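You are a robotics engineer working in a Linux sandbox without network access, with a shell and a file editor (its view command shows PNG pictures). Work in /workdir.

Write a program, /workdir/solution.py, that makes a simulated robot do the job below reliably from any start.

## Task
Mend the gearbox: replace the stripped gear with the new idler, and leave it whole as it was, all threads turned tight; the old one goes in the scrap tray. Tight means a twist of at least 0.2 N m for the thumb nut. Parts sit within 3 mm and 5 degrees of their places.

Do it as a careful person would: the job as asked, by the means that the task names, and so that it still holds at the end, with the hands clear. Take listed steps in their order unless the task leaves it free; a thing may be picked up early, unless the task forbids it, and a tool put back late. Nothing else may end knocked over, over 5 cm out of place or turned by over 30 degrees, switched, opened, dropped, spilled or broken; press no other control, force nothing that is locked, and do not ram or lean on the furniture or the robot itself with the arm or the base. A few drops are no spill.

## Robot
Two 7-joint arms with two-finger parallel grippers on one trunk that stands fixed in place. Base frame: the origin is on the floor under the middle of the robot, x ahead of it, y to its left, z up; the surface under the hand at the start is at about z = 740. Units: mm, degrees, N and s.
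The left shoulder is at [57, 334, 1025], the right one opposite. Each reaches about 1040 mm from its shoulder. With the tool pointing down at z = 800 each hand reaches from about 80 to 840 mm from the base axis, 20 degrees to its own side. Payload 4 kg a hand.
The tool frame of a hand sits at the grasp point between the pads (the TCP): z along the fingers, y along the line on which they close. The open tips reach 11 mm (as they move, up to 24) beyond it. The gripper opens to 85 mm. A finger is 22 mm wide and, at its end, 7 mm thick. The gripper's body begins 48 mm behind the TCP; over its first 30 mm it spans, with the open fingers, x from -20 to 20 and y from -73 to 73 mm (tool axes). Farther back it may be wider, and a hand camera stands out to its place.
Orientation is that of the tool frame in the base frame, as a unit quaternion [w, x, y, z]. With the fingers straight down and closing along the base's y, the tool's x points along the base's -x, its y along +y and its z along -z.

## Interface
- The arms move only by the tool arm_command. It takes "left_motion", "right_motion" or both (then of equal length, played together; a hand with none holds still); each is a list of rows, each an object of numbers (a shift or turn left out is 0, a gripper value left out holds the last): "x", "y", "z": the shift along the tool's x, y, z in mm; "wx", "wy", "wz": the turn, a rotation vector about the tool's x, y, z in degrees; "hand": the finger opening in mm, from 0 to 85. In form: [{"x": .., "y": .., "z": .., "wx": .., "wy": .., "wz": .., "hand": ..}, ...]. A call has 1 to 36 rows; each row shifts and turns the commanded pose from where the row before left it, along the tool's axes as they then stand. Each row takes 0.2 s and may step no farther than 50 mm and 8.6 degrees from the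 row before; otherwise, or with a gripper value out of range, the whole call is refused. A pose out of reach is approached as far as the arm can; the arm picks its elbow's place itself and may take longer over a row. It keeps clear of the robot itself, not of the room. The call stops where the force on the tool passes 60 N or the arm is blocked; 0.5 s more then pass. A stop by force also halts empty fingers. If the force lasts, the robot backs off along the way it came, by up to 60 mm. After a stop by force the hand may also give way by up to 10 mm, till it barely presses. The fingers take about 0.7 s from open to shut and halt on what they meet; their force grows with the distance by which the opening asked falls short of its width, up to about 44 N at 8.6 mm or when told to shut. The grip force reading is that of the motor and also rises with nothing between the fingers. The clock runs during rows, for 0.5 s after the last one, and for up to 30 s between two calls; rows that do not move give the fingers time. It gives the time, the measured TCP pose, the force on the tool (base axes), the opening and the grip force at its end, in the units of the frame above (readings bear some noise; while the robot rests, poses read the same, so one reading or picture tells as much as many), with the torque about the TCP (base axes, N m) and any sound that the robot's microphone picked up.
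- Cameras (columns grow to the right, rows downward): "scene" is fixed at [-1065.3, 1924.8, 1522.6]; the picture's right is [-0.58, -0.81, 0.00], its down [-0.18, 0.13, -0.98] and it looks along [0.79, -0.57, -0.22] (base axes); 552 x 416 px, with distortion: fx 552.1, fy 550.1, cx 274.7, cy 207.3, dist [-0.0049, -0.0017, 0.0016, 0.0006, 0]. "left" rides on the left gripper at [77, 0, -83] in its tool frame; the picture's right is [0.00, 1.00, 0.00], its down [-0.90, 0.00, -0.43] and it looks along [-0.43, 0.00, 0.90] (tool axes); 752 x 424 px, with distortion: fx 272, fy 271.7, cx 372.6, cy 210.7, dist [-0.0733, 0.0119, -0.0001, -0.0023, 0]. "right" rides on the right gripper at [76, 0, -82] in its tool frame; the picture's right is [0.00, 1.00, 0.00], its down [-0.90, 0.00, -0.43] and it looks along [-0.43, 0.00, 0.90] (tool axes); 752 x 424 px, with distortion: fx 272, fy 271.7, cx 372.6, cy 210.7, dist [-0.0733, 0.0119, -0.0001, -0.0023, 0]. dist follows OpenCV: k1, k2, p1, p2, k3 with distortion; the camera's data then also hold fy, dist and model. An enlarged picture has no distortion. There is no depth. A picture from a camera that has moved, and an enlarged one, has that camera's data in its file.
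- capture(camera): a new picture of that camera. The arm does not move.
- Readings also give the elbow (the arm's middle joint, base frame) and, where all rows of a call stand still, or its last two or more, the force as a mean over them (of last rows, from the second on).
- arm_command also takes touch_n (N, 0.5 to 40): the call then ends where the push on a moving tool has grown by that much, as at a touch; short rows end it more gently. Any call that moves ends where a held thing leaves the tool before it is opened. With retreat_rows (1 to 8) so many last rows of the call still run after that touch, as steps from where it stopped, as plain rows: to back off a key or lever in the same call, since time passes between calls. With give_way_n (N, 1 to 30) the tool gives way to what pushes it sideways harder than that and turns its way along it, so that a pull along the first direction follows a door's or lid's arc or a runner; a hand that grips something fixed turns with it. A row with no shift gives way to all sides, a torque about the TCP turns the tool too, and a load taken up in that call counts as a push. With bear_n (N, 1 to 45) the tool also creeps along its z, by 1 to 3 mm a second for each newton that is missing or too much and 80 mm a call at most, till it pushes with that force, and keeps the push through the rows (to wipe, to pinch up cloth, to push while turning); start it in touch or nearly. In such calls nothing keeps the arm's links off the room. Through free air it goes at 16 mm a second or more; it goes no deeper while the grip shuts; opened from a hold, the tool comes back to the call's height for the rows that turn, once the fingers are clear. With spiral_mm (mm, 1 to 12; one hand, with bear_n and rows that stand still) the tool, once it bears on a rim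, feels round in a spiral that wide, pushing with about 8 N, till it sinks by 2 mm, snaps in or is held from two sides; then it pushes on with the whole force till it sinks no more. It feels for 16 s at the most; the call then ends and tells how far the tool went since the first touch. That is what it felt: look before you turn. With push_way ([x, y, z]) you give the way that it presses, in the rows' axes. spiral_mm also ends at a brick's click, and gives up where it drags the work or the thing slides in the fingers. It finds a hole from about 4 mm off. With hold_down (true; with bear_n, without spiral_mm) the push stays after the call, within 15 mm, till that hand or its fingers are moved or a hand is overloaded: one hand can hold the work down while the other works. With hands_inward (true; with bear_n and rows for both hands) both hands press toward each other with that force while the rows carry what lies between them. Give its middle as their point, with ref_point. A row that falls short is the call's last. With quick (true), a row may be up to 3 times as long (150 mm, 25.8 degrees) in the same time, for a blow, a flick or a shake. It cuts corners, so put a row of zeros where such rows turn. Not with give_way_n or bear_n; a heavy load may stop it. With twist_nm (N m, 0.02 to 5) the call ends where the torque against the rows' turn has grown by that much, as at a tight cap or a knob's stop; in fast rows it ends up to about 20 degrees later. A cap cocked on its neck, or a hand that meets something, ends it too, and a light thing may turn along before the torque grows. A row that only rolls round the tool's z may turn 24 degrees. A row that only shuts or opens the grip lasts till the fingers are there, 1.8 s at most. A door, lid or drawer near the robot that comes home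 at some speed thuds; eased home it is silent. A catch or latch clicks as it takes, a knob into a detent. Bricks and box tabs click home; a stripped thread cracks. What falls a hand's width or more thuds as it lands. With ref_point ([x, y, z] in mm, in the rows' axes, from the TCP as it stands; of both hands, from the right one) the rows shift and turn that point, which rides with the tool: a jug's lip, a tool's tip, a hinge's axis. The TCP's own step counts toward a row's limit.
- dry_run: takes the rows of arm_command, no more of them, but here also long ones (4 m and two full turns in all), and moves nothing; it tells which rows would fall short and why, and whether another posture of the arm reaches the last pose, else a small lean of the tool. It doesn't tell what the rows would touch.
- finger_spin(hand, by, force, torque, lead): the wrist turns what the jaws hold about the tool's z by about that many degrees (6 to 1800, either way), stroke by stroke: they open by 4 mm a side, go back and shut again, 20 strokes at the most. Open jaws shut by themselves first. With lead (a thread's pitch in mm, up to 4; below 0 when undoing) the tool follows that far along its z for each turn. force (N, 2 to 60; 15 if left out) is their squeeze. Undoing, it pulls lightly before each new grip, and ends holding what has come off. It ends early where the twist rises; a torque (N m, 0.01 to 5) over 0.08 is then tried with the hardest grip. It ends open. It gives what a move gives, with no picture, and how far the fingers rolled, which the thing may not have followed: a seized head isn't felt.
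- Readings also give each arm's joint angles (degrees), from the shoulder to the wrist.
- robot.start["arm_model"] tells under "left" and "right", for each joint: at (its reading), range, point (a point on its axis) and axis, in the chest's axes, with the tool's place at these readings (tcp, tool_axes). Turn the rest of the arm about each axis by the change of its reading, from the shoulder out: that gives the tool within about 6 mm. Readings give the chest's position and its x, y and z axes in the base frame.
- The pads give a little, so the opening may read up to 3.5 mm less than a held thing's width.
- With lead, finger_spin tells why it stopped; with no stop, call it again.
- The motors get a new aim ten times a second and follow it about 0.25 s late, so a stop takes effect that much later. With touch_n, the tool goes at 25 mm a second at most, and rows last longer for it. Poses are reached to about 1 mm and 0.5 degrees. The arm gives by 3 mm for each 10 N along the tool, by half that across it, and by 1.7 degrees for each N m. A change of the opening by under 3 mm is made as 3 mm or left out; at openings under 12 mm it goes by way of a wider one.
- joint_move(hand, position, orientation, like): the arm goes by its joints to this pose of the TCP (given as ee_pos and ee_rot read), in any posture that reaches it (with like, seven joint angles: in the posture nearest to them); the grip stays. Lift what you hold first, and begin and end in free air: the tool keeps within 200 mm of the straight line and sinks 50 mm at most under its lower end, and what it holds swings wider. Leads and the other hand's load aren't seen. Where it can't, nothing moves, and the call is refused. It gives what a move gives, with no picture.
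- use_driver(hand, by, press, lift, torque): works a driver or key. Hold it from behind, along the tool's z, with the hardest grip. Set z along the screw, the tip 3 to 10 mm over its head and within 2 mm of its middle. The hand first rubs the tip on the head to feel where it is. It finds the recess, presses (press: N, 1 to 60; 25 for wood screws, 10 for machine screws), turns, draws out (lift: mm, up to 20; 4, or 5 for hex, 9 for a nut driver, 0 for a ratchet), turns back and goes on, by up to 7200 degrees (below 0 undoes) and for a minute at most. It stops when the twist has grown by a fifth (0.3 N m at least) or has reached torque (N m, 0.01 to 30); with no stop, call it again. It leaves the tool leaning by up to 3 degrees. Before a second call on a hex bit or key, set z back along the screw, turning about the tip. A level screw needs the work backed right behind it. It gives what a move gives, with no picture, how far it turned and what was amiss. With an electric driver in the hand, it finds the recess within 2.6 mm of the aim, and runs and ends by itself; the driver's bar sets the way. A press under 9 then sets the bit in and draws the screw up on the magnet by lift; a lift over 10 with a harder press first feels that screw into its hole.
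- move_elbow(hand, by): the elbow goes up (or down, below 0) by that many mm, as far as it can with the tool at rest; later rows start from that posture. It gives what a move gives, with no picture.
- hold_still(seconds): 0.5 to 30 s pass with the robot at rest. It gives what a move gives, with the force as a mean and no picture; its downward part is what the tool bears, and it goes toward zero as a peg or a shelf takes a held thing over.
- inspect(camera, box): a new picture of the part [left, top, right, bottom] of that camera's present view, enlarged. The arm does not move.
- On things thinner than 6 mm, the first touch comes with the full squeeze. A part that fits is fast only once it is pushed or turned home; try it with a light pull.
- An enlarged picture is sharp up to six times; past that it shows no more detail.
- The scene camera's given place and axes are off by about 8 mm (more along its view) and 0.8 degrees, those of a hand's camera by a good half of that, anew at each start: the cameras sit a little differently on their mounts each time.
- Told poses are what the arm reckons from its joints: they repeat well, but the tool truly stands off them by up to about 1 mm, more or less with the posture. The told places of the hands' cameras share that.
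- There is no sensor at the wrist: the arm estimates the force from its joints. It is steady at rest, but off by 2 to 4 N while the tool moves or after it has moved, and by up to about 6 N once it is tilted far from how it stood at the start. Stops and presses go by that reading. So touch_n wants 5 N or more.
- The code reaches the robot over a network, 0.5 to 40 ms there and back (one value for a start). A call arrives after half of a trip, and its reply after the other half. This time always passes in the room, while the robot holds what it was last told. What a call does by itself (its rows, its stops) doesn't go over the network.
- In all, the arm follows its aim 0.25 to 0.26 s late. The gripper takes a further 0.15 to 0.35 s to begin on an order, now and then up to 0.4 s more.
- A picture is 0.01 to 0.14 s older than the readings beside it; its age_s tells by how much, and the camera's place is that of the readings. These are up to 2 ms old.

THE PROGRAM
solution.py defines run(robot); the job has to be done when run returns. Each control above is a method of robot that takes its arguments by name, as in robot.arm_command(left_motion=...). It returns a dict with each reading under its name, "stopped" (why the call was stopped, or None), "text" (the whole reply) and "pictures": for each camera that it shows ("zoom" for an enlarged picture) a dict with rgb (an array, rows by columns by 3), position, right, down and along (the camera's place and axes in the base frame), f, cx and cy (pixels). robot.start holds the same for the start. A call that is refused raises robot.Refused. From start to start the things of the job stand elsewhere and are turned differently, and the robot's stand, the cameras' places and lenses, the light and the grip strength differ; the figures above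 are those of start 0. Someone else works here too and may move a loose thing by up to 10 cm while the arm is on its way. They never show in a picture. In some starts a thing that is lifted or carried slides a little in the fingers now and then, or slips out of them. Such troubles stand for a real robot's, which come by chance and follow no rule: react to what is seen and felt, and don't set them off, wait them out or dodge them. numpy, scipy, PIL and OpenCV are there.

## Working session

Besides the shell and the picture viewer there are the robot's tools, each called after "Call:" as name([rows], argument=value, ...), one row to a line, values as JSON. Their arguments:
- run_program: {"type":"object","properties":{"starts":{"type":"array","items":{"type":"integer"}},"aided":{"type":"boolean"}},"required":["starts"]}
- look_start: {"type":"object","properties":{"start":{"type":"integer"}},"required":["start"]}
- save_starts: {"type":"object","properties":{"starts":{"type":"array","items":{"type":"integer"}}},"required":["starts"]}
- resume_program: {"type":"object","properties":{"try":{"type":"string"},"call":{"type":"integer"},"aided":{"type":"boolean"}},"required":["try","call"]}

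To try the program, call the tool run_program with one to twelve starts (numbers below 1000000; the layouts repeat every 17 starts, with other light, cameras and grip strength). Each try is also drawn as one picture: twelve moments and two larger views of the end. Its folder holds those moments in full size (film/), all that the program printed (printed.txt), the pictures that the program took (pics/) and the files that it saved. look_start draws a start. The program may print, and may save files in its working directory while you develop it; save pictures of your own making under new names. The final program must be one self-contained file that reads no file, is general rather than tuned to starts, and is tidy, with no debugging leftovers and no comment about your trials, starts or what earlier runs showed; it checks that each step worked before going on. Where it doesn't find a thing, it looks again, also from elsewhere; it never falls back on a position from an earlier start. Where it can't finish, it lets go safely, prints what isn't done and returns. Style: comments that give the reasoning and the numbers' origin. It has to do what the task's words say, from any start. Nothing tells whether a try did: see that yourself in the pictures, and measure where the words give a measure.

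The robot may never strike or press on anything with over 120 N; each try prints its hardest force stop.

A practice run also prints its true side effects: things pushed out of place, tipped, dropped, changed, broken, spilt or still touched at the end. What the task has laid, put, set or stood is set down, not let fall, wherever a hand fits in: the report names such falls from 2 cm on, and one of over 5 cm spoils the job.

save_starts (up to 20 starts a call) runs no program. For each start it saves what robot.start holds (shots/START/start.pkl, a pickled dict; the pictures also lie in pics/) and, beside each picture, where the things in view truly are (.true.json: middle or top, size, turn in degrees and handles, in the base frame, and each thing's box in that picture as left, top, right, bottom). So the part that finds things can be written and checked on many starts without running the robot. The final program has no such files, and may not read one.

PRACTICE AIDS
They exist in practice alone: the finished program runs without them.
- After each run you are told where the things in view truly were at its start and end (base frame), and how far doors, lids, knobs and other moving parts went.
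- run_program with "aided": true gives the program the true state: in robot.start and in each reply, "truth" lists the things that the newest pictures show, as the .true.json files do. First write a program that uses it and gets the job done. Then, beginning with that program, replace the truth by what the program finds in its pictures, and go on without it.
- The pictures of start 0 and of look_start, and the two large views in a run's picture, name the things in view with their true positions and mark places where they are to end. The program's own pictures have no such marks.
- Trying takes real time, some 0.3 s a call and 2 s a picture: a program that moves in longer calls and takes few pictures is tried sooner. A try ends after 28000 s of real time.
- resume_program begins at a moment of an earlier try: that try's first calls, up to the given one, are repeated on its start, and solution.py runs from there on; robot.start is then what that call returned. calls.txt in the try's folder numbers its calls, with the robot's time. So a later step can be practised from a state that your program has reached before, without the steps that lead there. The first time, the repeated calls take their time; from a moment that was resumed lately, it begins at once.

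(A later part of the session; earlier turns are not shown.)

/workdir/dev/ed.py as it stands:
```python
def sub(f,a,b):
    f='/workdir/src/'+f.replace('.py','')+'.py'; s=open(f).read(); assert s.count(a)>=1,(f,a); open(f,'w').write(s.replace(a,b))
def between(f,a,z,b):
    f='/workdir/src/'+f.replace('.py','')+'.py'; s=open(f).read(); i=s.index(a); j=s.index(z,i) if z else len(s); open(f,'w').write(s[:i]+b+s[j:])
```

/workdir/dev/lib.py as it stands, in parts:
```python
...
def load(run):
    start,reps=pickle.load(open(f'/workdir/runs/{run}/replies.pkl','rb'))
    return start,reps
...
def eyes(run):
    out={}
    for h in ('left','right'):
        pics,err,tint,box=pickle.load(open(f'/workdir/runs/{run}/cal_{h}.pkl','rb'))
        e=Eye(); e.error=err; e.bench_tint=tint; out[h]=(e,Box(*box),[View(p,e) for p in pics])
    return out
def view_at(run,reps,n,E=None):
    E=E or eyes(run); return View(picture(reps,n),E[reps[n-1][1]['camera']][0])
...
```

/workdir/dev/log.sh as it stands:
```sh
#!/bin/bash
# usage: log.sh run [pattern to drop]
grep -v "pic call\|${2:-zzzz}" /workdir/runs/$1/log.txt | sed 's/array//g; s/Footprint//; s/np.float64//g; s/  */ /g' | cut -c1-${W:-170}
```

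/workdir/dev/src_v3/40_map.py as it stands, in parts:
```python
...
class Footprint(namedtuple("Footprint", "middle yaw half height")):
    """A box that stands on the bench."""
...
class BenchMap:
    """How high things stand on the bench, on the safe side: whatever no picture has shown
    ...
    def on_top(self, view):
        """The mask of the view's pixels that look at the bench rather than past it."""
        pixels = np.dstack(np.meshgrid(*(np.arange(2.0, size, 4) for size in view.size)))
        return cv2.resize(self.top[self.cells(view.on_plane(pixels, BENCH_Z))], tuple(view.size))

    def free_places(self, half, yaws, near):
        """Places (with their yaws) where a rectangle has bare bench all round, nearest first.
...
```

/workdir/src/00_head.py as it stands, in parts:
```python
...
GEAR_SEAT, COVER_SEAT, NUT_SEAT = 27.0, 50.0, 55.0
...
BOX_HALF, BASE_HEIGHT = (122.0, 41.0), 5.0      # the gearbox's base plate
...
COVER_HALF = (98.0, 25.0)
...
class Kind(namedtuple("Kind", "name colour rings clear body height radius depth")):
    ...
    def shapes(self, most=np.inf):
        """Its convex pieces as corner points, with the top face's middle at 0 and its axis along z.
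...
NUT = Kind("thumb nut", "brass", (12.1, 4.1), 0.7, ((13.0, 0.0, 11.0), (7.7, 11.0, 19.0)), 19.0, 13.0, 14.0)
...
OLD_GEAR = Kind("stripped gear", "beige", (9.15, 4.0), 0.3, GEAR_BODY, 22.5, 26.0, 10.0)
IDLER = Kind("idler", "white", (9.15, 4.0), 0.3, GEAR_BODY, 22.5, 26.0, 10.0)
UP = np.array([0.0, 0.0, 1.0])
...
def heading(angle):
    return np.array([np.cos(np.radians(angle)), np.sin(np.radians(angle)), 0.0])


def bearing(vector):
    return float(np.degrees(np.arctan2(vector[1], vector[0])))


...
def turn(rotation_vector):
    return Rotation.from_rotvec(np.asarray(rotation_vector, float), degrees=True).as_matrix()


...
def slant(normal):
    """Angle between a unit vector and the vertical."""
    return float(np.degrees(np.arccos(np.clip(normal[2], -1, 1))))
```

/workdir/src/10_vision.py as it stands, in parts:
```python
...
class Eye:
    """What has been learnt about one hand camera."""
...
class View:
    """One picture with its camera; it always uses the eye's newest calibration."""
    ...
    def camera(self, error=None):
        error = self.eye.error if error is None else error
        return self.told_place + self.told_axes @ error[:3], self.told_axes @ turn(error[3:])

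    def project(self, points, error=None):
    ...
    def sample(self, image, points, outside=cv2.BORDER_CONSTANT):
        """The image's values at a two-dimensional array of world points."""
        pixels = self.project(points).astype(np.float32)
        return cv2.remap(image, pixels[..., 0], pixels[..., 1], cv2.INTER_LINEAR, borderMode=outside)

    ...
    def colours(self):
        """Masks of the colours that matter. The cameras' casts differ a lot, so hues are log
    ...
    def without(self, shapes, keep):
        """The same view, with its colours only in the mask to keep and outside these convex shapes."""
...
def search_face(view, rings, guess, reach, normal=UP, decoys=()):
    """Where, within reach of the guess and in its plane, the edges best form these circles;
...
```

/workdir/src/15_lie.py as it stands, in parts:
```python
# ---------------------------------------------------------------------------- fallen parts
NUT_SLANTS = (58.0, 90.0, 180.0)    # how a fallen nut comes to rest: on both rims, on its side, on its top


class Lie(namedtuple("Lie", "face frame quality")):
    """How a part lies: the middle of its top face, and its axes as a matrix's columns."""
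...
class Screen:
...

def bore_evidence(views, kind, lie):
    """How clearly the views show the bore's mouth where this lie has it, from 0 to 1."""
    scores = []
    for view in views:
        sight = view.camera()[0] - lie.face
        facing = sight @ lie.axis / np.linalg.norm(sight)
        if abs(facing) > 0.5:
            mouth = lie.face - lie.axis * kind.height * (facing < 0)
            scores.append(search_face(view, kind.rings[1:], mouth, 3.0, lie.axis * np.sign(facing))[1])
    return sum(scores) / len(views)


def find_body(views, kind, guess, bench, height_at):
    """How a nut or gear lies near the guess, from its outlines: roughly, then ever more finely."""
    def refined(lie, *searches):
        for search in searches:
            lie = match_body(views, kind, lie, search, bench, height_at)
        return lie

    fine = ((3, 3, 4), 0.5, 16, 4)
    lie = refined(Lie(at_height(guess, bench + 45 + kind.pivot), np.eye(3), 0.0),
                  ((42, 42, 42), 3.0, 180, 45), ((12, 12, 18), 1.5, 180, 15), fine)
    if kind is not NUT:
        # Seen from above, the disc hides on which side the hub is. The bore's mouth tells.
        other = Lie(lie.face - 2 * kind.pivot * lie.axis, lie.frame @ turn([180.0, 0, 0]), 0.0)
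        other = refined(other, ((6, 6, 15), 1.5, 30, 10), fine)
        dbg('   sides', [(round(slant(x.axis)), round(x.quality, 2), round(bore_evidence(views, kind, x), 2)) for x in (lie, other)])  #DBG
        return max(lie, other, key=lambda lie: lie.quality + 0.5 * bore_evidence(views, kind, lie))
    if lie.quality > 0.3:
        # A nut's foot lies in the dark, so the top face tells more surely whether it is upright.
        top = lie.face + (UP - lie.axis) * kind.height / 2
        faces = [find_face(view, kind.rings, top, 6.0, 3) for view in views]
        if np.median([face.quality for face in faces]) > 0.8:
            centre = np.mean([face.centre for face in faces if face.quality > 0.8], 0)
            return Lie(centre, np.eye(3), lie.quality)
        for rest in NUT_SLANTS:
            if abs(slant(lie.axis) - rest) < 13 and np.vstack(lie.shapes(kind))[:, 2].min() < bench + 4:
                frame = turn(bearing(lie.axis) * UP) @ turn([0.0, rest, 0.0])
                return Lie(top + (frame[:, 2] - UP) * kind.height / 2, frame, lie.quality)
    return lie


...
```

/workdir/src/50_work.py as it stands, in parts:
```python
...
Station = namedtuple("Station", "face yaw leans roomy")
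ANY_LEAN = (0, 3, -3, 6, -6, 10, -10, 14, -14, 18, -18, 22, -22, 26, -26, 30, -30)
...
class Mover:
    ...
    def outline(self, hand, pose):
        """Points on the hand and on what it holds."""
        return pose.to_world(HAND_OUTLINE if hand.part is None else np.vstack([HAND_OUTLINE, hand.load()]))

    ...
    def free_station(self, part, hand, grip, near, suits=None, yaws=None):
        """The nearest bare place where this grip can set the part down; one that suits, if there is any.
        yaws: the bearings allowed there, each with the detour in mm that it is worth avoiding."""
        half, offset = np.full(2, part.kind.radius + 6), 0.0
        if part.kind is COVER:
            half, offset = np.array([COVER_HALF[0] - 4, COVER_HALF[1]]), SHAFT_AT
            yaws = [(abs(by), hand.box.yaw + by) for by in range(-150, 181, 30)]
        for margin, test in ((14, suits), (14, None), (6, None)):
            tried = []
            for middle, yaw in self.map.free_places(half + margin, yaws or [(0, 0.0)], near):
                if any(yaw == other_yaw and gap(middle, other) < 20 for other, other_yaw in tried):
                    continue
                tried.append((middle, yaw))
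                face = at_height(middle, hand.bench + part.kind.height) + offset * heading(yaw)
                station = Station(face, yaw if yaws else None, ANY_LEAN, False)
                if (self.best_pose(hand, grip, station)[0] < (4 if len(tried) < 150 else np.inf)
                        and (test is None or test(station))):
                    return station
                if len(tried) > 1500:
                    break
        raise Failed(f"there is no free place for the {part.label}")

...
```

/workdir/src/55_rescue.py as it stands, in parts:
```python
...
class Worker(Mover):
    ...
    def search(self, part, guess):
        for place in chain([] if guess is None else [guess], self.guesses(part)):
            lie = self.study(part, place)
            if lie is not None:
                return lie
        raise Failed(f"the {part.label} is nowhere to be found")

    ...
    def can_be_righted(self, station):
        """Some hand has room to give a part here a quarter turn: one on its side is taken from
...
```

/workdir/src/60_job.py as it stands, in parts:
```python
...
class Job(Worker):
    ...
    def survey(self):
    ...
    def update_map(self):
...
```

```bash
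cd /workdir; cat dev/lib.py; cat > /tmp/g3.py <<'E'
exec(open('/workdir/dev/lib.py').read())
run,k=sys.argv[1],int(sys.argv[2])
K={k.name:k for k in (NUT,OLD_GEAR,IDLER)}
start,reps=load(run); E=eyes(run)
dbg=print
m=BenchMap(); B=E['left'][1]
things = {"gearbox": Footprint(B.middle, B.yaw, BOX_HALF, GEAR_SEAT + 3),"gearbox top": Footprint(B.middle, B.yaw, COVER_HALF, NUT_SEAT + NUT.height)}
m.survey(E['left'][2]+E['right'][2]+[View(start['pictures'][h],E[h][0]) for h in E],things)
L=pickle.load(open(f'/workdir/runs/{run}/lies.pkl','rb'))[k]
kind=K[L['kind']]; print(L['truth'])
e=Eye(); e.error=L['err']; e.bench_tint=L['tint']
V=[View(dict(p,rgb=cv2.imdecode(p['rgb'],1)),e) for p in L['pics']]
W=[v.without(L['wipe'],m.on_top(v)) for v in V]
_mb=match_body
def match_body(*a):
    r=_mb(*a); print('mb',r.face.round(1),'slant %.0f az %.0f q %.2f'%(slant(r.axis),bearing(r.axis),r.quality)); return r
_ff=find_face
def find_face(*a,**kw):
    r=_ff(*a,**kw); print('ff',r.centre.round(1),'%.2f'%r.quality); return r
lie=find_body(W,kind,L['guess'],L['bench'],m.height_at)
print(lie)
ims=[]
for v,w in zip(V,W):
    im=v.rgb.copy(); im2=v.rgb.copy(); im2[w.colours()[kind.colour]]=(255,0,255)
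    for s in lie.shapes(kind): cv2.polylines(im,[cv2.convexHull(v.project(s).astype(np.int32))],True,(255,0,0),1)
    c=v.project(lie.face).astype(int); r=110
    y0=np.clip(c[1]-r,0,im.shape[0]-2*r); x0=np.clip(c[0]-r,0,im.shape[1]-2*r)
    ims.append(np.vstack([im[y0:y0+2*r,x0:x0+2*r],im2[y0:y0+2*r,x0:x0+2*r]]))
cv2.imwrite('/tmp/a.png',cv2.resize(np.hstack(ims)[...,::-1],None,fx=1.4,fy=1.4))
E
python3 /tmp/g3.py 019_start18 0
```

```text
import pickle,json,sys,glob,time
exec(''.join(open(f).read() for f in sorted(glob.glob('/workdir/src/*.py'))))
np.set_printoptions(suppress=True,precision=2,linewidth=200)
def dbg(*a): pass
def dbg_save(*a): pass
def dbg_map(*a): pass
def load(run):
    start,reps=pickle.load(open(f'/workdir/runs/{run}/replies.pkl','rb'))
    return start,reps
def picture(reps,n):
    (k,p),=reps[n-1][2]['pictures'].items()
    return dict(p,rgb=cv2.imdecode(p['rgb'],1))
def eyes(run):
    out={}
    for h in ('left','right'):
        pics,err,tint,box=pickle.load(open(f'/workdir/runs/{run}/cal_{h}.pkl','rb'))
        e=Eye(); e.error=err; e.bench_tint=tint; out[h]=(e,Box(*box),[View(p,e) for p in pics])
    return out
def view_at(run,reps,n,E=None):
    E=E or eyes(run); return View(picture(reps,n),E[reps[n-1][1]['camera']][0])
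def sheet(tiles,cols,out='/tmp/a.png'):
    tiles=list(tiles)
    while len(tiles)%cols: tiles.append(tiles[0]*0)
    cv2.imwrite(out,np.vstack([np.hstack(tiles[k:k+cols]) for k in range(0,len(tiles),cols)]))
{'name': 'thumb nut', 'centre': [822.0, -127.0, 751.0], 'size': [26.0, 26.0, 19.0], 'yaw': 95.0, 'tilt': 58, 'foot_top_z': [734.0, 769.0]}
mb [ 813.8 -124.7  752.5] slant 90 az 180 q 0.66
mb [ 819.3 -126.2  758. ] slant 0 az -90 q 0.99
mb [ 819.3 -125.7  757.5] slant 0 az -90 q 1.00
ff [ 816.1 -124.   751.7] 0.35
ff [ 816.3 -125.7  765.7] 0.31
ff [ 803.  -127.1  768.4] 0.36
Lie(face=array([ 819.3 , -125.7 ,  757.47]), frame=array([[ 1.,  0., -0.],
       [-0.,  1., -0.],
       [ 0.,  0.,  1.]]), quality=0.9973422884941101)
```

View /tmp/a.png

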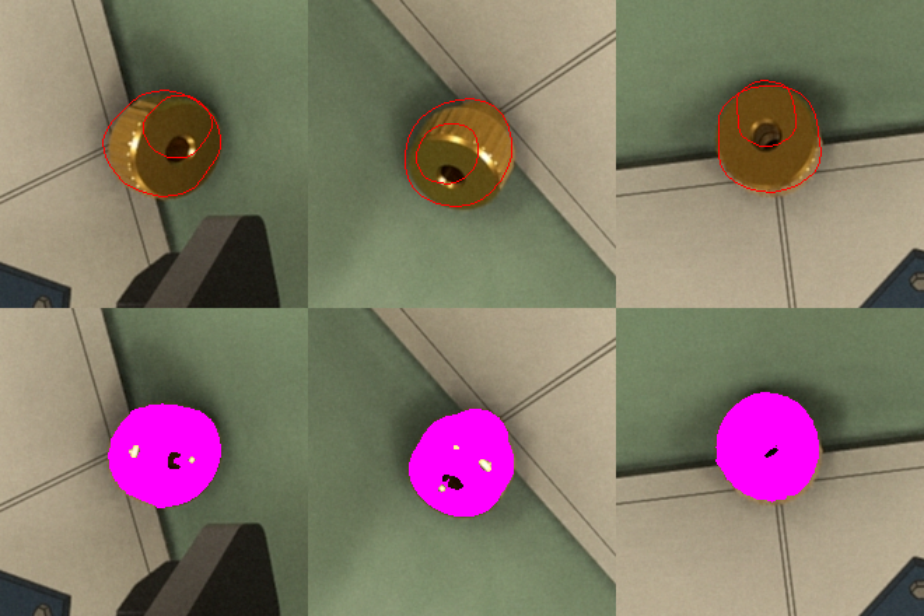

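```bash
cd /workdir; python3 - <<'E'
exec(open('dev/ed.py').read())
between('15_lie','    if kind is not NUT:\n        # Seen from above','def cover_lines','''    # From above, the widest cylinder hides much of the rest, so a lie the other way up may have
    # nearly the same outline. The bore's mouth tells them apart.
    other = Lie(lie.face - 2 * kind.pivot * lie.axis, lie.frame @ turn([180.0, 0, 0]), 0.0)
    other = refined(other, ((9, 9, 15), 1.5, 135 if kind is NUT else 30, 15 if kind is NUT else 10), fine)
    dbg('   sides', [(round(slant(x.axis)), round(x.quality, 2), round(bore_evidence(views, kind, x), 2)) for x in (lie, other)])  #DBG
    lie = max(lie, other, key=lambda lie: lie.quality + 0.5 * bore_evidence(views, kind, lie))
    if kind is NUT and lie.quality > 0.3:
        # A nut's foot lies in the dark, so the top face tells more surely whether it is upright.
        top = lie.face + (UP - lie.axis) * kind.height / 2
        faces = [find_face(view, kind.rings, top, 6.0, 3) for view in views]
        if np.median([face.quality for face in faces]) > 0.8:
            centre = np.mean([face.centre for face in faces if face.quality > 0.8], 0)
            return Lie(centre, np.eye(3), lie.quality)
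        for rest in NUT_SLANTS:
            if abs(slant(lie.axis) - rest) < 13 and np.vstack(lie.shapes(kind))[:, 2].min() < bench + 4:
                frame = turn(bearing(lie.axis) * UP) @ turn([0.0, rest, 0.0])
                return Lie(top + (frame[:, 2] - UP) * kind.height / 2, frame, lie.quality)
    return lie


''')
E
OMP_NUM_THREADS=1 timeout 550 python3 /tmp/g2.py 01 "thumb nut" > /tmp/nut.txt 2>&1; wc -l /tmp/nut.txt; python3 - <<'E'
import re
for l in open('/tmp/nut.txt'):
    m=re.search(r'slant (\d+) \((\d+)\)',l)
    if not m or abs(int(m[1])-int(m[2]))>6 or m[2]=='0': print(l.strip())
E
```

```text
87 /tmp/nut.txt
017_start21 0 slant 0 (0) q 0.63 [-1. -1.  2.] [[(59, 0.67, 0.14), (24, 0.63, 0.78)]] was 61 2s
017_start21 1 slant 147 (58) q 0.84 [-1.  1.  3.] [[(65, 0.87, 0.15), (147, 0.84, 0.26)]] was 63 2s
018_start18 3 slant 157 (58) q 0.83 [-1.  1.  2.] [[(64, 0.86, 0.13), (157, 0.83, 0.22)]] was 64 2s
018_start18 6 slant 0 (0) q 0.91 [0. 1. 2.] [[(16, 0.91, 0.8), (35, 0.9, 0.57)]] was 0 2s
018_start18 7 slant 0 (0) q 0.78 [-0.  0.  1.] [[(13, 0.78, 0.9), (32, 0.77, 0.47)]] was 0 2s
018_start20 16 slant 0 (0) q 0.65 [-1. -0.  2.] [[(30, 0.64, 0.69), (8, 0.65, 0.88)]] was 0 2s
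018_start21 1 slant 113 (0) q -0.02 [-2. 46.  1.] [[(107, -0.02, 0.21), (113, -0.02, 0.22)]] was 107 2s
018_start25 0 slant 161 (58) q 0.83 [-2. -1.  3.] [[(64, 0.85, 0.18), (161, 0.83, 0.24)]] was 61 2s
019_start18 1 slant 0 (0) q 0.87 [0. 0. 3.] [[(21, 0.86, 0.82), (23, 0.87, 0.82)]] was 0 2s
019_start18 4 slant 0 (0) q 0.87 [-0. -0.  3.] [[(19, 0.87, 0.79), (36, 0.86, 0.41)]] was 0 2s
019_start18 5 slant 0 (0) q 0.91 [-0. -0.  3.] [[(16, 0.91, 0.85), (28, 0.89, 0.7)]] was 0 2s
019_start22 0 slant 0 (0) q 0.73 [-0. -0.  2.] [[(25, 0.73, 0.82), (27, 0.73, 0.81)]] was 0 2s
019_start22 3 slant 0 (0) q 0.77 [-0. -1.  1.] [[(30, 0.77, 0.34), (13, 0.77, 0.86)]] was 0 2s
019_start22 6 slant 180 (164) q 0.90 [-2. -0.  0.] [[(168, 0.9, 0.14), (56, 0.81, 0.03)]] was 166 2s
019_start25 2 slant 0 (0) q 0.96 [-1.  0.  2.] [[(8, 0.96, 0.88), (23, 0.94, 0.83)]] was 0 2s
019_start32 4 slant 4 (0) q 0.98 [ 0. -0.  1.] [[(4, 0.98, 0.85), (34, 0.95, 0.78)]] was 152 2s
```

```bash
cd /workdir; python3 - <<'E'
exec(open('dev/ed.py').read())
between('15_lie','def bore_evidence','def find_body','''def bore_evidence(views, kind, lie):
    """How clearly the views show the bore's mouth where this lie has it, beyond the 0.35 that
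    any edges may score."""
    total = 0.0
    for view in views:
        sight = view.camera()[0] - lie.face
        facing = sight @ lie.axis / np.linalg.norm(sight)
        if abs(facing) > 0.5:
            mouth = lie.face - lie.axis * kind.height * (facing < 0)
            total += max(0.0, search_face(view, kind.rings[1:], mouth, 3.0, lie.axis * np.sign(facing))[1] - 0.35)
    return total / len(views)


''')
sub('15_lie','lie.quality + 0.5 * bore_evidence','lie.quality + 0.8 * bore_evidence')
E
OMP_NUM_THREADS=1 timeout 400 python3 /tmp/g2.py 01 "thumb nut" > /tmp/nut.txt 2>&1; wc -l /tmp/nut.txt; python3 - <<'E'
import re
for l in open('/tmp/nut.txt'):
    m=re.search(r'slant (\d+) \((\d+)\)',l)
    if not m or abs(int(m[1])-int(m[2]))>6 or '019_start18 0' in l: print(l.strip())
E
OMP_NUM_THREADS=1 timeout 170 python3 /tmp/g2.py 023 "stripped gear"
```

```text
87 /tmp/nut.txt
018_start21 1 slant 113 (0) q -0.02 [-2. 46.  1.] [[(107, -0.02, 0.09), (113, -0.02, 0.11)]] was 107 2s
019_start18 0 slant 58 (58) q 0.99 [-0.  1.  1.] [[(0, 1.0, 0.0), (67, 0.99, 0.22)]] was 58 2s
019_start22 6 slant 180 (164) q 0.90 [-2. -0.  0.] [[(168, 0.9, 0.0), (56, 0.81, 0.0)]] was 166 2s
023_start0 0 slant 38 (39) q 0.51 [-0. -1.  1.] [[(38, 0.51, 0.22), (153, 0.49, 0.0)]] was 41 2s
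023_start0 1 slant 165 (161) q 0.66 [-0.  0.  1.] [[(165, 0.66, 0.59), (17, 0.66, 0.0)]] was 18 2s
023_start0 4 slant 165 (159) q 0.66 [1. 1. 0.] [[(165, 0.66, 0.57), (11, 0.66, 0.0)]] was 31 2s
023_start0 5 slant 148 (146) q 0.64 [-0.  0.  1.] [[(148, 0.64, 0.56), (24, 0.64, 0.0)]] was 28 2s
023_start0 6 slant 140 (136) q 0.60 [ 1. -0.  1.] [[(140, 0.6, 0.38), (22, 0.59, 0.0)]] was 135 2s
023_start0 7 slant 90 (90) q 0.42 [-0. -1. -1.] [[(90, 0.42, 0.07), (83, 0.28, 0.0)]] was 87 2s
023_start0 8 slant 90 (90) q 0.42 [0. 0. 0.] [[(90, 0.42, 0.07), (103, 0.31, 0.0)]] was 90 2s
023_start0 9 slant 90 (90) q 0.43 [ 1.  1. -1.] [[(90, 0.43, 0.09), (100, 0.31, 0.0)]] was 90 2s
023_start0 11 slant 93 (90) q 0.42 [-1. -0.  2.] [[(93, 0.42, 0.07), (104, 0.29, 0.0)]] was 90 2s
023_start0 12 slant 90 (90) q 0.43 [-0. -0. -0.] [[(90, 0.43, 0.1), (103, 0.31, 0.0)]] was 90 2s
023_start10 0 slant 4 (0) q 0.67 [-1.  1.  0.] [[(4, 0.67, 0.46), (178, 0.51, 0.0)]] was 7 3s
023_start10 1 slant 169 (180) q 0.72 [-0.  0.  0.] [[(169, 0.72, 0.59), (21, 0.73, 0.17)]] was 22 2s
023_start10 3 slant 173 (180) q 0.67 [-1.  1.  1.] [[(173, 0.67, 0.6), (21, 0.68, 0.16)]] was 26 2s
023_start10 4 slant 172 (180) q 0.70 [-0.  1.  0.] [[(172, 0.7, 0.6), (20, 0.71, 0.42)]] was 22 2s
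023_start10 6 slant 170 (180) q 0.41 [-1. -0.  3.] [[(170, 0.41, 0.27), (21, 0.42, 0.0)]] was 22 2s
023_start10 7 slant 172 (180) q 0.67 [-1.  1.  1.] [[(172, 0.67, 0.6), (18, 0.66, 0.12)]] was 19 2s
023_start10 8 slant 169 (180) q 0.35 [ 0. -1.  3.] [[(169, 0.35, 0.15), (20, 0.36, 0.0)]] was 19 2s
023_start10 10 slant 172 (180) q 0.41 [ 1. -1.  1.] [[(172, 0.41, 0.29), (16, 0.41, 0.0)]] was 15 2s
023_start10 11 slant 171 (180) q 0.51 [ 0.  1. -0.] [[(171, 0.51, 0.41), (18, 0.52, 0.08)]] was 18 2s
023_start10 12 slant 134 (137) q 0.58 [-3. -2.  2.] [[(42, 0.58, 0.19), (134, 0.58, 0.53)]] was 27 2s
023_start2 0 slant 166 (0) q 0.68 [-2. -3. -3.] [[(16, 0.71, 0.1), (166, 0.68, 0.41)]] was 155 2s
023_start2 2 slant 160 (0) q 0.67 [-4. -1. -2.] [[(15, 0.7, 0.13), (160, 0.67, 0.46)]] was 26 2s
023_start2 3 slant 159 (0) q 0.66 [-2. -4. -2.] [[(19, 0.7, 0.0), (159, 0.66, 0.32)]] was 25 2s
023_start2 4 slant 12 (7) q 0.71 [ 1. -1.  1.] [[(12, 0.71, 0.37), (178, 0.58, 0.41)]] was 11 2s
023_start2 5 slant 156 (164) q 0.73 [-0.  0.  1.] [[(156, 0.73, 0.61), (32, 0.73, 0.2)]] was 35 2s
023_start2 6 slant 134 (137) q 0.69 [0. 0. 2.] [[(134, 0.69, 0.62), (43, 0.68, 0.21)]] was 51 2s
023_start8 0 slant 157 (159) q 0.66 [ 1. -0.  1.] [[(157, 0.66, 0.57), (12, 0.67, 0.0)]] was 28 2s
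023_start8 1 slant 157 (155) q 0.66 [ 2.  0. -1.] [[(157, 0.66, 0.56), (15, 0.66, 0.0)]] was 27 2s
023_start8 4 slant 139 (138) q 0.61 [ 1. -0.  1.] [[(139, 0.61, 0.38), (33, 0.61, 0.18)]] was 39 2s
023_start8 12 slant 173 (180) q 0.73 [-1. -1.  1.] [[(173, 0.73, 0.61), (24, 0.74, 0.26)]] was 23 2s
```

```bash
cd /workdir; W=190 dev/log.sh 023_start0 "travel\|   face\|candidates\|   sides" | sed -n '/DROPPED/,$p' | tail -60
```

```text
 520 rescue stripped gear touched False [-0.07 0.5 0.26] w 0.0
 535 LIE 4 stripped gear [608.7 88.9 794.8] slant 31 az 19 q 0.56 | err [ 6. 1. 11.] tilt 159
 535 hold cost 1.4 left handle 0 to 0 lean -10 from yaw 156 [ 21.71 -12.59 0. ] open 31.9 covered 8.9
 549 rescue stripped gear touched False [-0.45 -0.07 -0.32] w 0.0
 564 LIE 5 stripped gear [608.7 82.3 795.3] slant 28 az -16 q 0.59 | err [ 7. -1. 11.] tilt 146
 564 hold cost 1.9 left handle 0 to 0 lean -40 from yaw 164 [ 0. 11.92 0. ] open 31.9 covered 7.7
 577 rescue stripped gear touched False [ 0.54 -0.68 0.24] w 0.0
 592 LIE 6 stripped gear [606.8 90.9 782.3] slant 135 az 169 q 0.56 | err [ 2. -0. -1.] tilt 136
 592 hold cost 29.3 left handle 1 to 90 lean -30 from yaw -11 [ 0. -15.4 0. ] open 64.0 covered 10.0
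 603 rescue stripped gear touched False [-0.13 -0.14 1.29] w 51.7
 618 set down stripped gear [732. -44. 763.3] above -3.6 True
 642 LIE 7 stripped gear [731.4 -42.7 765.5] slant 87 az -13 q 0.42 | err [ 0. -1. -0.] tilt 90
 642 hold cost 23.0 right handle 1 to 90 lean 0 from yaw -12 [29.96 -3.6 0. ] open 64.0 covered 10.0
 659 rescue stripped gear touched False [ 0.71 -0.84 0.04] w 46.4
 665 set down stripped gear [ 744. -116. 763.] above -1.5 True
 677 LIE 8 stripped gear [ 742. -117.8 766. ] slant 90 az -14 q 0.42 | err [0. 0. 0.] tilt 90
 677 hold cost 25.0 right handle 1 to 90 lean 0 from yaw -14 [30. -0.5 0. ] open 63.6 covered 10.0
 694 rescue stripped gear touched False [-0.46 0.1 0.54] w 48.8
 700 set down stripped gear [ 744. -116. 763.] above -1.0 True
 712 LIE 9 stripped gear [ 743.6 -114.4 764.5] slant 90 az -14 q 0.43 | err [ 1. 1. -1.] tilt 90
 712 hold cost 27.0 right handle 1 to 90 lean 0 from yaw -14 [30. -0.5 0. ] open 63.6 covered 10.0
 730 rescue stripped gear touched False [0.2 0.14 0.44] w 51.7
 736 set down stripped gear [ 744. -116. 763.] above -2.1 True
 748 LIE 10 stripped gear [ 744.5 -115.4 766. ] slant 90 az -14 q 0.45 | err [ 0. -0. 0.] tilt 90
 748 hold cost 29.0 right handle 1 to 90 lean 0 from yaw -14 [30. -0.5 0. ] open 63.6 covered 10.0
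 765 rescue stripped gear touched False [ 0.09 -0.11 0.44] w 51.7
 771 set down stripped gear [ 744. -116. 763.] above -1.8 True
 783 LIE 11 stripped gear [ 744.3 -112.4 764.5] slant 90 az -14 q 0.43 | err [ 0. -0. 2.] tilt 90
 783 hold cost 31.0 right handle 1 to 90 lean 0 from yaw -14 [30. -0.5 0. ] open 63.6 covered 10.0
 802 rescue stripped gear touched False [ 0.09 -0.53 -0.16] w 52.1
 807 set down stripped gear [ 744. -116. 763.] above 1.3 True
 819 LIE 12 stripped gear [ 743.2 -117. 766. ] slant 90 az -14 q 0.45 | err [0. 0. 0.] tilt 90
 819 hold cost 33.0 right handle 1 to 90 lean 0 from yaw -14 [30. -0.5 0. ] open 63.6 covered 10.0
 837 rescue stripped gear touched False [-0.26 -0.22 0.64] w 52.1
 843 set down stripped gear [ 744. -116. 763.] above -0.4 True
 855 LIE 13 stripped gear [ 744. -116.3 766. ] slant 90 az -14 q 0.42 | err [-0. -0. 0.] tilt 90
 855 hold cost 35.0 right handle 1 to 90 lean 0 from yaw -14 [30. -0.5 0. ] open 63.6 covered 10.0
 872 rescue stripped gear touched False [-0.24 -0.06 -0.16] w 45.2
 878 set down stripped gear [ 744. -116. 763.] above -0.6 True
 881 FAILED Traceback (most recent call last):
 File "solution.py", line 2233, in _run
 drops(job.old_gear, job.box.point(SHAFT_AT), job.tray.middle, DROPS[1])
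 ~~~~~^^^^^^^^^^^^^^^^^^^^^^^^^^^^^^^^^^^^^^^^^^^^^^^^^^^^^^^^^^^^^^^^^^
 File "solution.py", line 2224, in drops
 job.persist(step)
 ~~~~~~~~~~~^^^^^^
 File "solution.py", line 2075, in persist
 return step()
 File "solution.py", line 2221, in step
 hand = job.take(part)
 File "solution.py", line 1646, in take
 hand, grip, direct = self.approach(part, goal, hands)
 ~~~~~~~~~~~~~^^^^^^^^^^^^^^^^^^^
 File "solution.py", line 1609, in approach
 self.recover(part, insist=attempt > 1)
 ~~~~~~~~~~~~^^^^^^^^^^^^^^^^^^^^^^^^^^
 File "solution.py", line 1576, in recover
 raise Failed(f"the {part.label} couldn't be stood upright")
<run_path>.Failed: the stripped gear couldn't be stood upright
```

View /workdir/runs/023_start0/map.png

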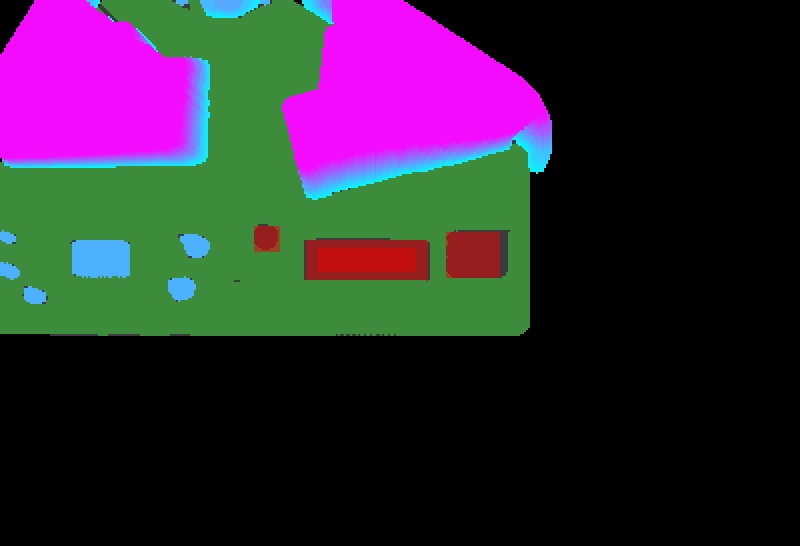

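```bash
cd /workdir; grep "set down" runs/023_start0/log.txt | head -8; cat > /tmp/r1.py <<'E'
exec(open('/workdir/dev/lib.py').read())
run='023_start0'
start,reps=load(run); E=eyes(run)
class R: pass
r=R(); r.start=start
job=Job(r)
for h in job.hands: h.eye.error,h.eye.bench_tint,h.box=E[h.name][0].error,E[h.name][0].bench_tint,E[h.name][1]
job.views+=E['left'][2]+E['right'][2]; job.box=job.hands[0].box; job.update_map()
t=time.time()
for yaw in range(-180,180,45):
    print('yaw',yaw)
    for x in (740,680,620,560,520):
        print(x,''.join('#' if job.can_be_righted(Station(np.array([x,y,762.]),yaw,ANY_LEAN,False)) else '.' for y in range(500,-300,-25)))
print(time.time()-t)
for m in (14,6): 
    P=job.map.free_places(np.full(2,32+m),[(0,0.0)],np.array([744,-116,740.])); print(m,len(P),[p[:2].round() for p,_ in P[::40]][:14])
E
python3 /tmp/r1.py
```

```text
 172 set down thumb nut 1 [588.  232.  759.8] above -1.3 True
 305 set down thumb nut 2 [ 552.  -104.   759.5] above -0.9 True
 332 set down cover [540.09  89.4  758.8 ] above -0.3 True
 346 set down cover [540.09  89.4  758.8 ] above 0.7 True
 407 set down stripped gear [ 540.  -176.   763.3] above 0.0 True
 618 set down stripped gear [732.  -44.  763.3] above -3.6 True
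 665 set down stripped gear [ 744. -116.  763.] above -1.5 True
 700 set down stripped gear [ 744. -116.  763.] above -1.0 True
yaw -180
740 ........................######..
680 ..........................######
620 ........#########.......########
560 ........#########.......########
520 .......##########.......########
yaw -135
740 ................................
680 ................................
620 .......###...........####.......
560 .....#####.........########.....
520 ....#####...################....
yaw -90
740 .........................####..#
680 .....###.............###########
620 .....##..............###########
560 .....###..............##########
520 ....#######..........###########
yaw -45
740 ................................
680 ................................
620 ........#.............##########
560 ........................########
520 .......#................########
yaw 0
740 ................................
680 ................................
620 ................................
560 ........##................######
520 ........####............########
yaw 45
740 ................................
680 ................................
620 ..........####...............###
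560 ...........#................####
520 ..........##................####
yaw 90
740 ........####...................#
680 ............#...............####
620 ............###.............####
560 ...........####.............####
520 ..........#####.........########
yaw 135
740 ...........................#####
680 ...........................#####
620 ..........................######
560 ..............###........#####.#
520 ##...........################...
0.5850980281829834
14 471 [array([ 744., -116.]), array([732.,   4.]), array([852., 256.]), array([780., 304.]), array([840., 316.]), array([972., 280.]), array([936., 316.]), array([1056.,  244.]), array([1020.,  328.]), array([732., 460.]), array([768., 556.]), array([540., 592.])]
6 747 [array([ 744., -116.]), array([ 744., -164.]), array([ 792., -188.]), array([ 552., -200.]), array([780., 256.]), array([540., 148.]), array([852., 292.]), array([1008.,  232.]), array([828., 328.]), array([840., 340.]), array([996., 292.]), array([936., 340.]), array([1068.,  232.]), array([540., 316.])]
```

```bash
cd /workdir; python3 - <<'E'
exec(open('dev/ed.py').read())
sub('50_work','for margin, test in ((14, suits), (14, None), (6, None)):','for test, margin in product((suits, None), (14, 6)):')
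sub('15_lie','''NUT_SLANTS = (58.0, 90.0, 180.0)    # how a fallen nut comes to rest: on both rims, on its side, on its top


''','')
between('15_lie','    if kind is NUT and lie.quality > 0.3:','def cover_lines','''    if kind is NUT and lie.quality > 0.3:
        # A nut's foot lies in the dark, so the top face tells more surely whether it is upright.
        faces = [find_face(view, kind.rings, lie.face + (UP - lie.axis) * kind.pivot, 6.0, 3) for view in views]
        if np.median([face.quality for face in faces]) > 0.8:
            centre = np.mean([face.centre for face in faces if face.quality > 0.8], 0)
            return Lie(centre, np.eye(3), lie.quality)
    # Outlines give the slant to 10 degrees. On the bench a part rests on its side or its top,
    # and a nut also on both its rims.
    for rest in (90.0, 180.0, 58.0) if kind is NUT else (90.0, 180.0):
        if abs(slant(lie.axis) - rest) < 13 and np.vstack(lie.shapes(kind))[:, 2].min() < bench + 4:
            frame = turn(bearing(lie.axis) * UP) @ turn([0.0, rest, 0.0])
            return Lie(lie.face + (frame[:, 2] - lie.axis) * kind.pivot, frame, lie.quality)
    return lie


''')
E
OMP_NUM_THREADS=1 timeout 400 python3 /tmp/g2.py 01 "thumb nut" > /tmp/nut.txt 2>&1; wc -l /tmp/nut.txt; python3 - <<'E'
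import re
import numpy as np
errs={}
for l in open('/tmp/nut.txt'):
    m=re.search(r'slant (\d+) \((\d+)\) q \S+ \[(.*?)\]',l)
    if not m or abs(int(m[1])-int(m[2]))>6: print(l.strip())
    else: errs.setdefault(m[2],[]).append([float(x) for x in m[3].split()])
for k,v in errs.items(): print(k,len(v),np.mean(v,0).round(1),np.abs(v).max(0))
E
cd /workdir; python3 /tmp/g3.py 023_start2 0 | tail -12
```

```text
87 /tmp/nut.txt
018_start21 1 slant 113 (0) q -0.02 [-2. 46.  1.] [[(107, -0.02, 0.09), (113, -0.02, 0.11)]] was 107 2s
019_start22 6 slant 180 (164) q 0.90 [-1.  0.  0.] [[(168, 0.9, 0.0), (56, 0.81, 0.0)]] was 166 2s
180 18 [-0.3  0.   0.5] [1. 1. 2.]
90 35 [-0.3 -0.2 -0.2] [1. 2. 2.]
58 20 [-0.4  0.1  0.2] [2. 1. 1.]
0 11 [-0.3 -0.1  2. ] [1. 1. 3.]
166 1 [1. 2. 0.] [1. 2. 0.]
{'name': 'stripped gear', 'centre': [638.0, -136.0, 755.0], 'size': [52.0, 52.0, 23.0], 'yaw': -35.0, 'tilt': 0, 'foot_top_z': [744.0, 767.0]}
mb [ 636.7 -151.6  749. ] slant 135 az -120 q 0.54
mb [ 640.7 -132.5  769.3] slant 15 az 60 q 0.67
mb [ 642.9 -137.5  770.2] slant 16 az -1 q 0.71
mb [ 633.1 -139.8  740.9] slant 166 az -144 q 0.70
mb [ 633.4 -139.8  740.9] slant 166 az -161 q 0.68
   sides [(16, 0.71, 0.1), (166, 0.68, 0.41)]
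Lie(face=array([ 633.41, -139.81,  740.9 ]), frame=array([[-0.55,  0.81, -0.23],
       [ 0.84,  0.54, -0.08],
       [ 0.06, -0.23, -0.97]]), quality=0.6824814081192017)
```

View /tmp/a.png

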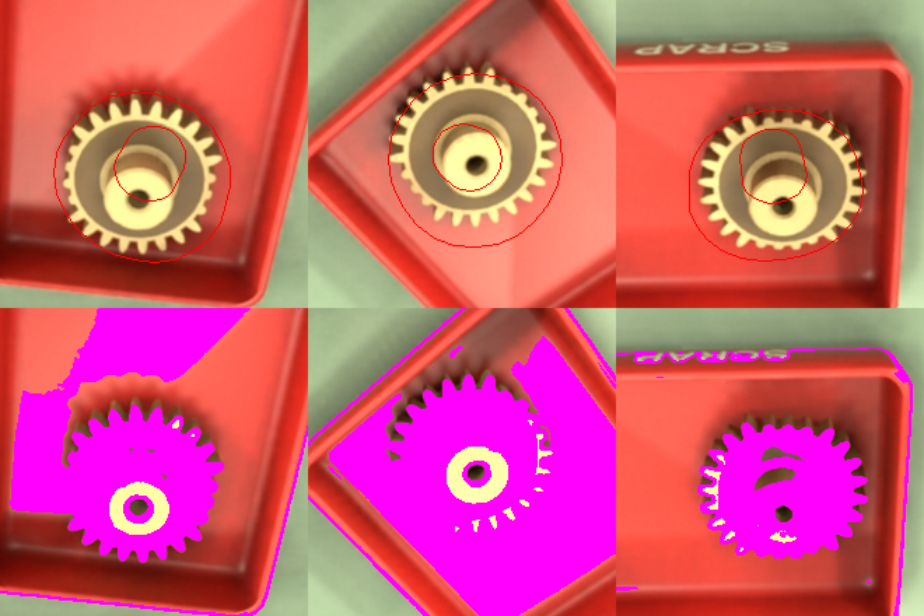

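```bash
cd /workdir; cat > /tmp/b1.py <<'E'
exec(open('/workdir/dev/lib.py').read())
import re
for d in sorted(glob.glob('/workdir/runs/02[13]_*')+glob.glob('/workdir/runs/012_*')):
    run=d.split('/')[-1]
    try: start,reps=load(run); E=eyes(run)
    except Exception as e: continue
    n=None; out=[]
    for l in open(d+'/log.txt'):
        m=re.search(r'pic call (\d+)',l)
        if m: n=int(m[1])
        if 'examine stripped gear' in l and 'None' not in l and len(out)<2:
            p=np.array([float(x) for x in re.findall(r'-?\d+\.?\d*',l.split('stripped gear')[1])[:3]])
            v=view_at(run,reps,n,E)
            logs=np.log(cv2.GaussianBlur(v.rgb.astype(np.float32),(0,0),0.9)+8); t=logs[...,::2]-logs[...,1:2]-v.eye.bench_tint
            pts=np.array([[p-12.5*UP+r*heading(a) for a in range(0,360,3)] for r in (13,15,17,19,21)])
            s=v.sample(t.astype(np.float32),pts).reshape(-1,2); b=v.sample(v.colours()['beige'].astype(np.float32),pts).ravel()>0.9
            out.append(f"z{p[2]:.0f} share {b.mean():.2f} red {np.percentile(s[b,0],[2,50,98])} blue {np.percentile(s[b,1],[2,50,98])}" if b.any() else 'none')
            if p[2]<775:
                pts=np.array([[p-22*UP+r*heading(a) for a in range(0,360,3)] for r in (34,37,40)])
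                s=v.sample(t.astype(np.float32),pts).reshape(-1,2); b=v.sample(v.colours()['beige'].astype(np.float32),pts).ravel()>0.9
                if b.any(): out[-1]+=f" | glare {b.mean():.2f} red {np.percentile(s[b,0],[2,50,98])} blue {np.percentile(s[b,1],[2,50,98])}"
    for o in out: print(run,o)
E
python3 /tmp/b1.py
```

```text
012_start0 z794 share 0.96 red [0.27 0.31 0.33] blue [-0.2  -0.1  -0.06]
012_start0 z793 share 0.96 red [0.27 0.31 0.33] blue [-0.2  -0.11 -0.06]
012_start16 z793 share 0.95 red [0.25 0.3  0.32] blue [-0.2  -0.11 -0.06]
012_start16 z793 share 0.96 red [0.24 0.3  0.32] blue [-0.19 -0.11 -0.06]
012_start2 z793 share 0.96 red [0.17 0.31 0.33] blue [-0.23 -0.14 -0.1 ]
012_start2 z793 share 0.97 red [0.26 0.31 0.33] blue [-0.23 -0.15 -0.1 ]
012_start8 z793 share 0.96 red [0.26 0.3  0.33] blue [-0.23 -0.12 -0.05]
012_start8 z793 share 0.96 red [0.26 0.3  0.33] blue [-0.26 -0.13 -0.05]
021_start1 z794 share 0.95 red [0.24 0.32 0.34] blue [-0.22 -0.14 -0.1 ]
021_start1 z792 share 0.98 red [0.22 0.31 0.34] blue [-0.22 -0.13 -0.09]
021_start18 z792 share 0.98 red [0.26 0.32 0.34] blue [-0.21 -0.12 -0.08]
021_start18 z791 share 0.99 red [0.26 0.32 0.34] blue [-0.21 -0.12 -0.08]
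021_start19 z792 share 0.98 red [0.27 0.32 0.34] blue [-0.23 -0.14 -0.1 ]
021_start19 z793 share 0.96 red [0.27 0.32 0.34] blue [-0.24 -0.14 -0.1 ]
021_start20 z791 share 0.96 red [0.26 0.32 0.34] blue [-0.22 -0.13 -0.08]
021_start20 z792 share 0.95 red [0.26 0.32 0.34] blue [-0.23 -0.14 -0.08]
021_start21 z790 share 0.95 red [0.26 0.31 0.34] blue [-0.21 -0.11 -0.05]
021_start21 z791 share 0.95 red [0.26 0.3  0.35] blue [-0.21 -0.11 -0.04]
021_start23 z792 share 0.97 red [0.26 0.32 0.34] blue [-0.23 -0.14 -0.1 ]
021_start23 z792 share 0.97 red [0.26 0.32 0.33] blue [-0.22 -0.14 -0.1 ]
021_start5 z791 share 0.99 red [0.26 0.31 0.33] blue [-0.19 -0.1  -0.06]
021_start5 z791 share 0.99 red [0.25 0.31 0.33] blue [-0.19 -0.1  -0.06]
021_start7 z792 share 0.94 red [0.27 0.32 0.34] blue [-0.21 -0.12 -0.05]
021_start7 z792 share 0.94 red [0.27 0.32 0.35] blue [-0.21 -0.12 -0.06]
023_start0 z793 share 0.95 red [0.27 0.31 0.33] blue [-0.19 -0.1  -0.06]
023_start0 z794 share 0.95 red [0.27 0.31 0.33] blue [-0.19 -0.11 -0.06]
023_start10 z792 share 0.98 red [0.26 0.31 0.33] blue [-0.2  -0.12 -0.08]
023_start10 z791 share 0.99 red [0.21 0.31 0.33] blue [-0.2  -0.12 -0.07]
023_start2 z793 share 0.97 red [0.27 0.32 0.34] blue [-0.24 -0.15 -0.1 ]
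023_start2 z792 share 0.97 red [0.27 0.33 0.35] blue [-0.24 -0.14 -0.1 ]
023_start8 z794 share 0.96 red [0.26 0.31 0.35] blue [-0.25 -0.14 -0.05]
023_start8 z794 share 0.96 red [0.26 0.31 0.35] blue [-0.26 -0.14 -0.05]
```

```bash
cd /workdir; for p in "examine idler" "examine stripped" "examine thumb" "seated? idler" "seated? cover" "grip idler" "grip cover" "grip thumb"; do echo "== $p"; grep -h "$p" runs/021_*/log.txt runs/023_*/log.txt | sed 's/array//g; s/  */ /g' | cut -c1-130 | awk 'NR%2==1' | head -11; done
```

```text
== examine idler
 357 examine idler [722.02 111.39 764.27] [-1.98 3.39 1.65] q 0.42
 422 examine idler [544.73 8.61 764.55] [0.73 0.61 1.75] q 0.77
 379 examine idler [597.56 110.94 763.69] [ 1.56 -1.06 1.09] q 0.76
 345 examine idler [722.73 -50.26 763.96] [-1.27 -2.26 1.18] q 0.55
== examine stripped
 326 examine stripped gear [628.8 -22.84 793.85] [-0.52 -1.75 4.24] q 0.66
 347 examine stripped gear [ 639.78 -260.2 768.47] [-1.27 -0.46 1.86] q 0.73
 332 examine stripped gear [629.56 -20.7 790.86] [-0.47 -0.18 0.85] q 0.72
 389 examine stripped gear [629.46 78.26 791.64] [-0.58 -0.05 1.85] q 0.60
 410 examine stripped gear [ 634.58 -156.31 767.93] [-2.53 -0.5 1.14] q 0.66
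 352 examine stripped gear [678.93 77.91 791.99] [-0.95 -0.27 2.12] q 0.74
 348 examine stripped gear [678.41 77.4 790.22] [-1.17 -0.75 0.61] q 0.79
 368 examine stripped gear [ 687.66 -155.91 767.53] [-1.05 -0.12 0.93] q 0.72
 339 examine stripped gear [629. 78.39 791.95] [-0.45 0.03 1.96] q 0.71
 320 examine stripped gear [629.59 -20.99 791.29] [-0.25 0.36 1.52] q 0.68
 342 examine stripped gear [ 635.65 -254.98 768.58] [-0.53 0.77 1.8 ] q 0.62
== examine thumb
 399 examine thumb nut 1 [588.08 134. 760.97] [-0.51 -1.85 1.86] q 0.67
 548 examine thumb nut 1 [610.25 183.3 759.77] [-1.42 -0.06 0.65] q 1.00
 402 examine thumb nut 1 [587.64 135.43 760.95] [-0.39 -0.77 1.44] q 1.00
 612 examine thumb nut 2 [ 720.78 -114.32 760.57] [-0.32 0.98 1.34] q 0.77
 650 examine thumb nut 2 [ 551.42 -103.39 759.97] [-0.28 0.27 0.86] q 1.00
 576 examine thumb nut 2 [ 599.7 -187.93 759.4 ] [0.18 0.21 1.05] q 1.00
 580 examine thumb nut 2 [ 601.25 -199.85 759.9 ] [0.51 0.07 1.47] q 1.00
 645 examine thumb nut 1 [576.05 243.12 759.95] [-0.26 -0.89 0.46] q 0.99
 392 examine thumb nut 1 [587.56 136.18 760.52] [-0.11 -0.22 1.24] q 1.00
 399 examine thumb nut 1 [611.63 99.55 760.5 ] [ 0.19 -0.26 1.39] q 1.00
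 578 examine thumb nut 2 [ 588.54 -249.16 760.47] [ 0.19 -1.25 1.36] q 1.00
== seated? idler
 376 seated? idler [0.11 0.39 0.74] q 0.79
 439 seated? idler [-0.08 -0.07 1.04] q 0.74
 397 seated? idler [-0.1 0.27 0.67] q 0.81
 363 seated? idler [-0.45 0.26 1.26] q 0.76
== seated? cover
 395 seated? cover [0.16 0.15 0.44] q 0.99
 495 seated? cover [0.6 0.68 0.13] q 0.60
 416 seated? cover [0.42 0.46 0.72] q 1.00
 381 seated? cover [0.73 0.28 1.14] q 1.00
== grip idler
 368 grip idler [ 0.51 0.23 -0.38] tilt 1.6 q 0.76 w 19.7
 431 grip idler [ 0.9 0.55 -0.7 ] tilt 0.7 q 0.81 w 20.0
 388 grip idler [ 1.11 0.45 -0.7 ] tilt 0.9 q 0.76 w 20.0
 354 grip idler [-0.89 0.82 -0.73] tilt 0.4 q 0.79 w 20.1
== grip cover
 388 grip cover [-0.54 0.5 0.68] tilt 0.8 q 1.00 w 22.0
 487 grip cover [ 1.33 0.33 -0.13] tilt 0.2 q 1.00 w 22.0
 408 grip cover [ 1.49 0.26 -0.77] tilt 0.5 q 1.00 w 22.0
 374 grip cover [ 0.52 0.5 -1.06] tilt 0.6 q 1.00 w 22.1
== grip thumb
 562 grip thumb nut 1 [0.14 0.12 3.92] tilt 0.8 q 0.90 w 26.1
 474 grip thumb nut 1 [1.03 0.17 0.14] tilt 0.1 q 1.00 w 26.1
 508 grip thumb nut 1 [ 0.67 0.02 -0.82] tilt 0.4 q 0.97 w 26.1
 437 grip thumb nut 1 [ 0.79 0.26 -0.33] tilt 1.1 q 0.97 w 25.7
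 432 grip thumb nut 1 [ 0.59 0.35 -1.15] tilt 0.2 q 0.98 w 25.6
 658 grip thumb nut 1 [ 0.43 0.38 -0.8 ] tilt 0.3 q 0.97 w 25.5
 404 grip thumb nut 1 [ 1. 0.18 -0.94] tilt 0.2 q 0.99 w 25.5
 409 grip thumb nut 1 [1.1 0.51 6.82] tilt 2.3 q 0.47 w 26.0
 422 grip thumb nut 1 [0.37 0.54 9.04] tilt 0.8 q 1.00 w 25.7
 588 grip thumb nut 2 [ 1.47 0.56 -0.63] tilt 0.4 q 1.00 w 26.0
```

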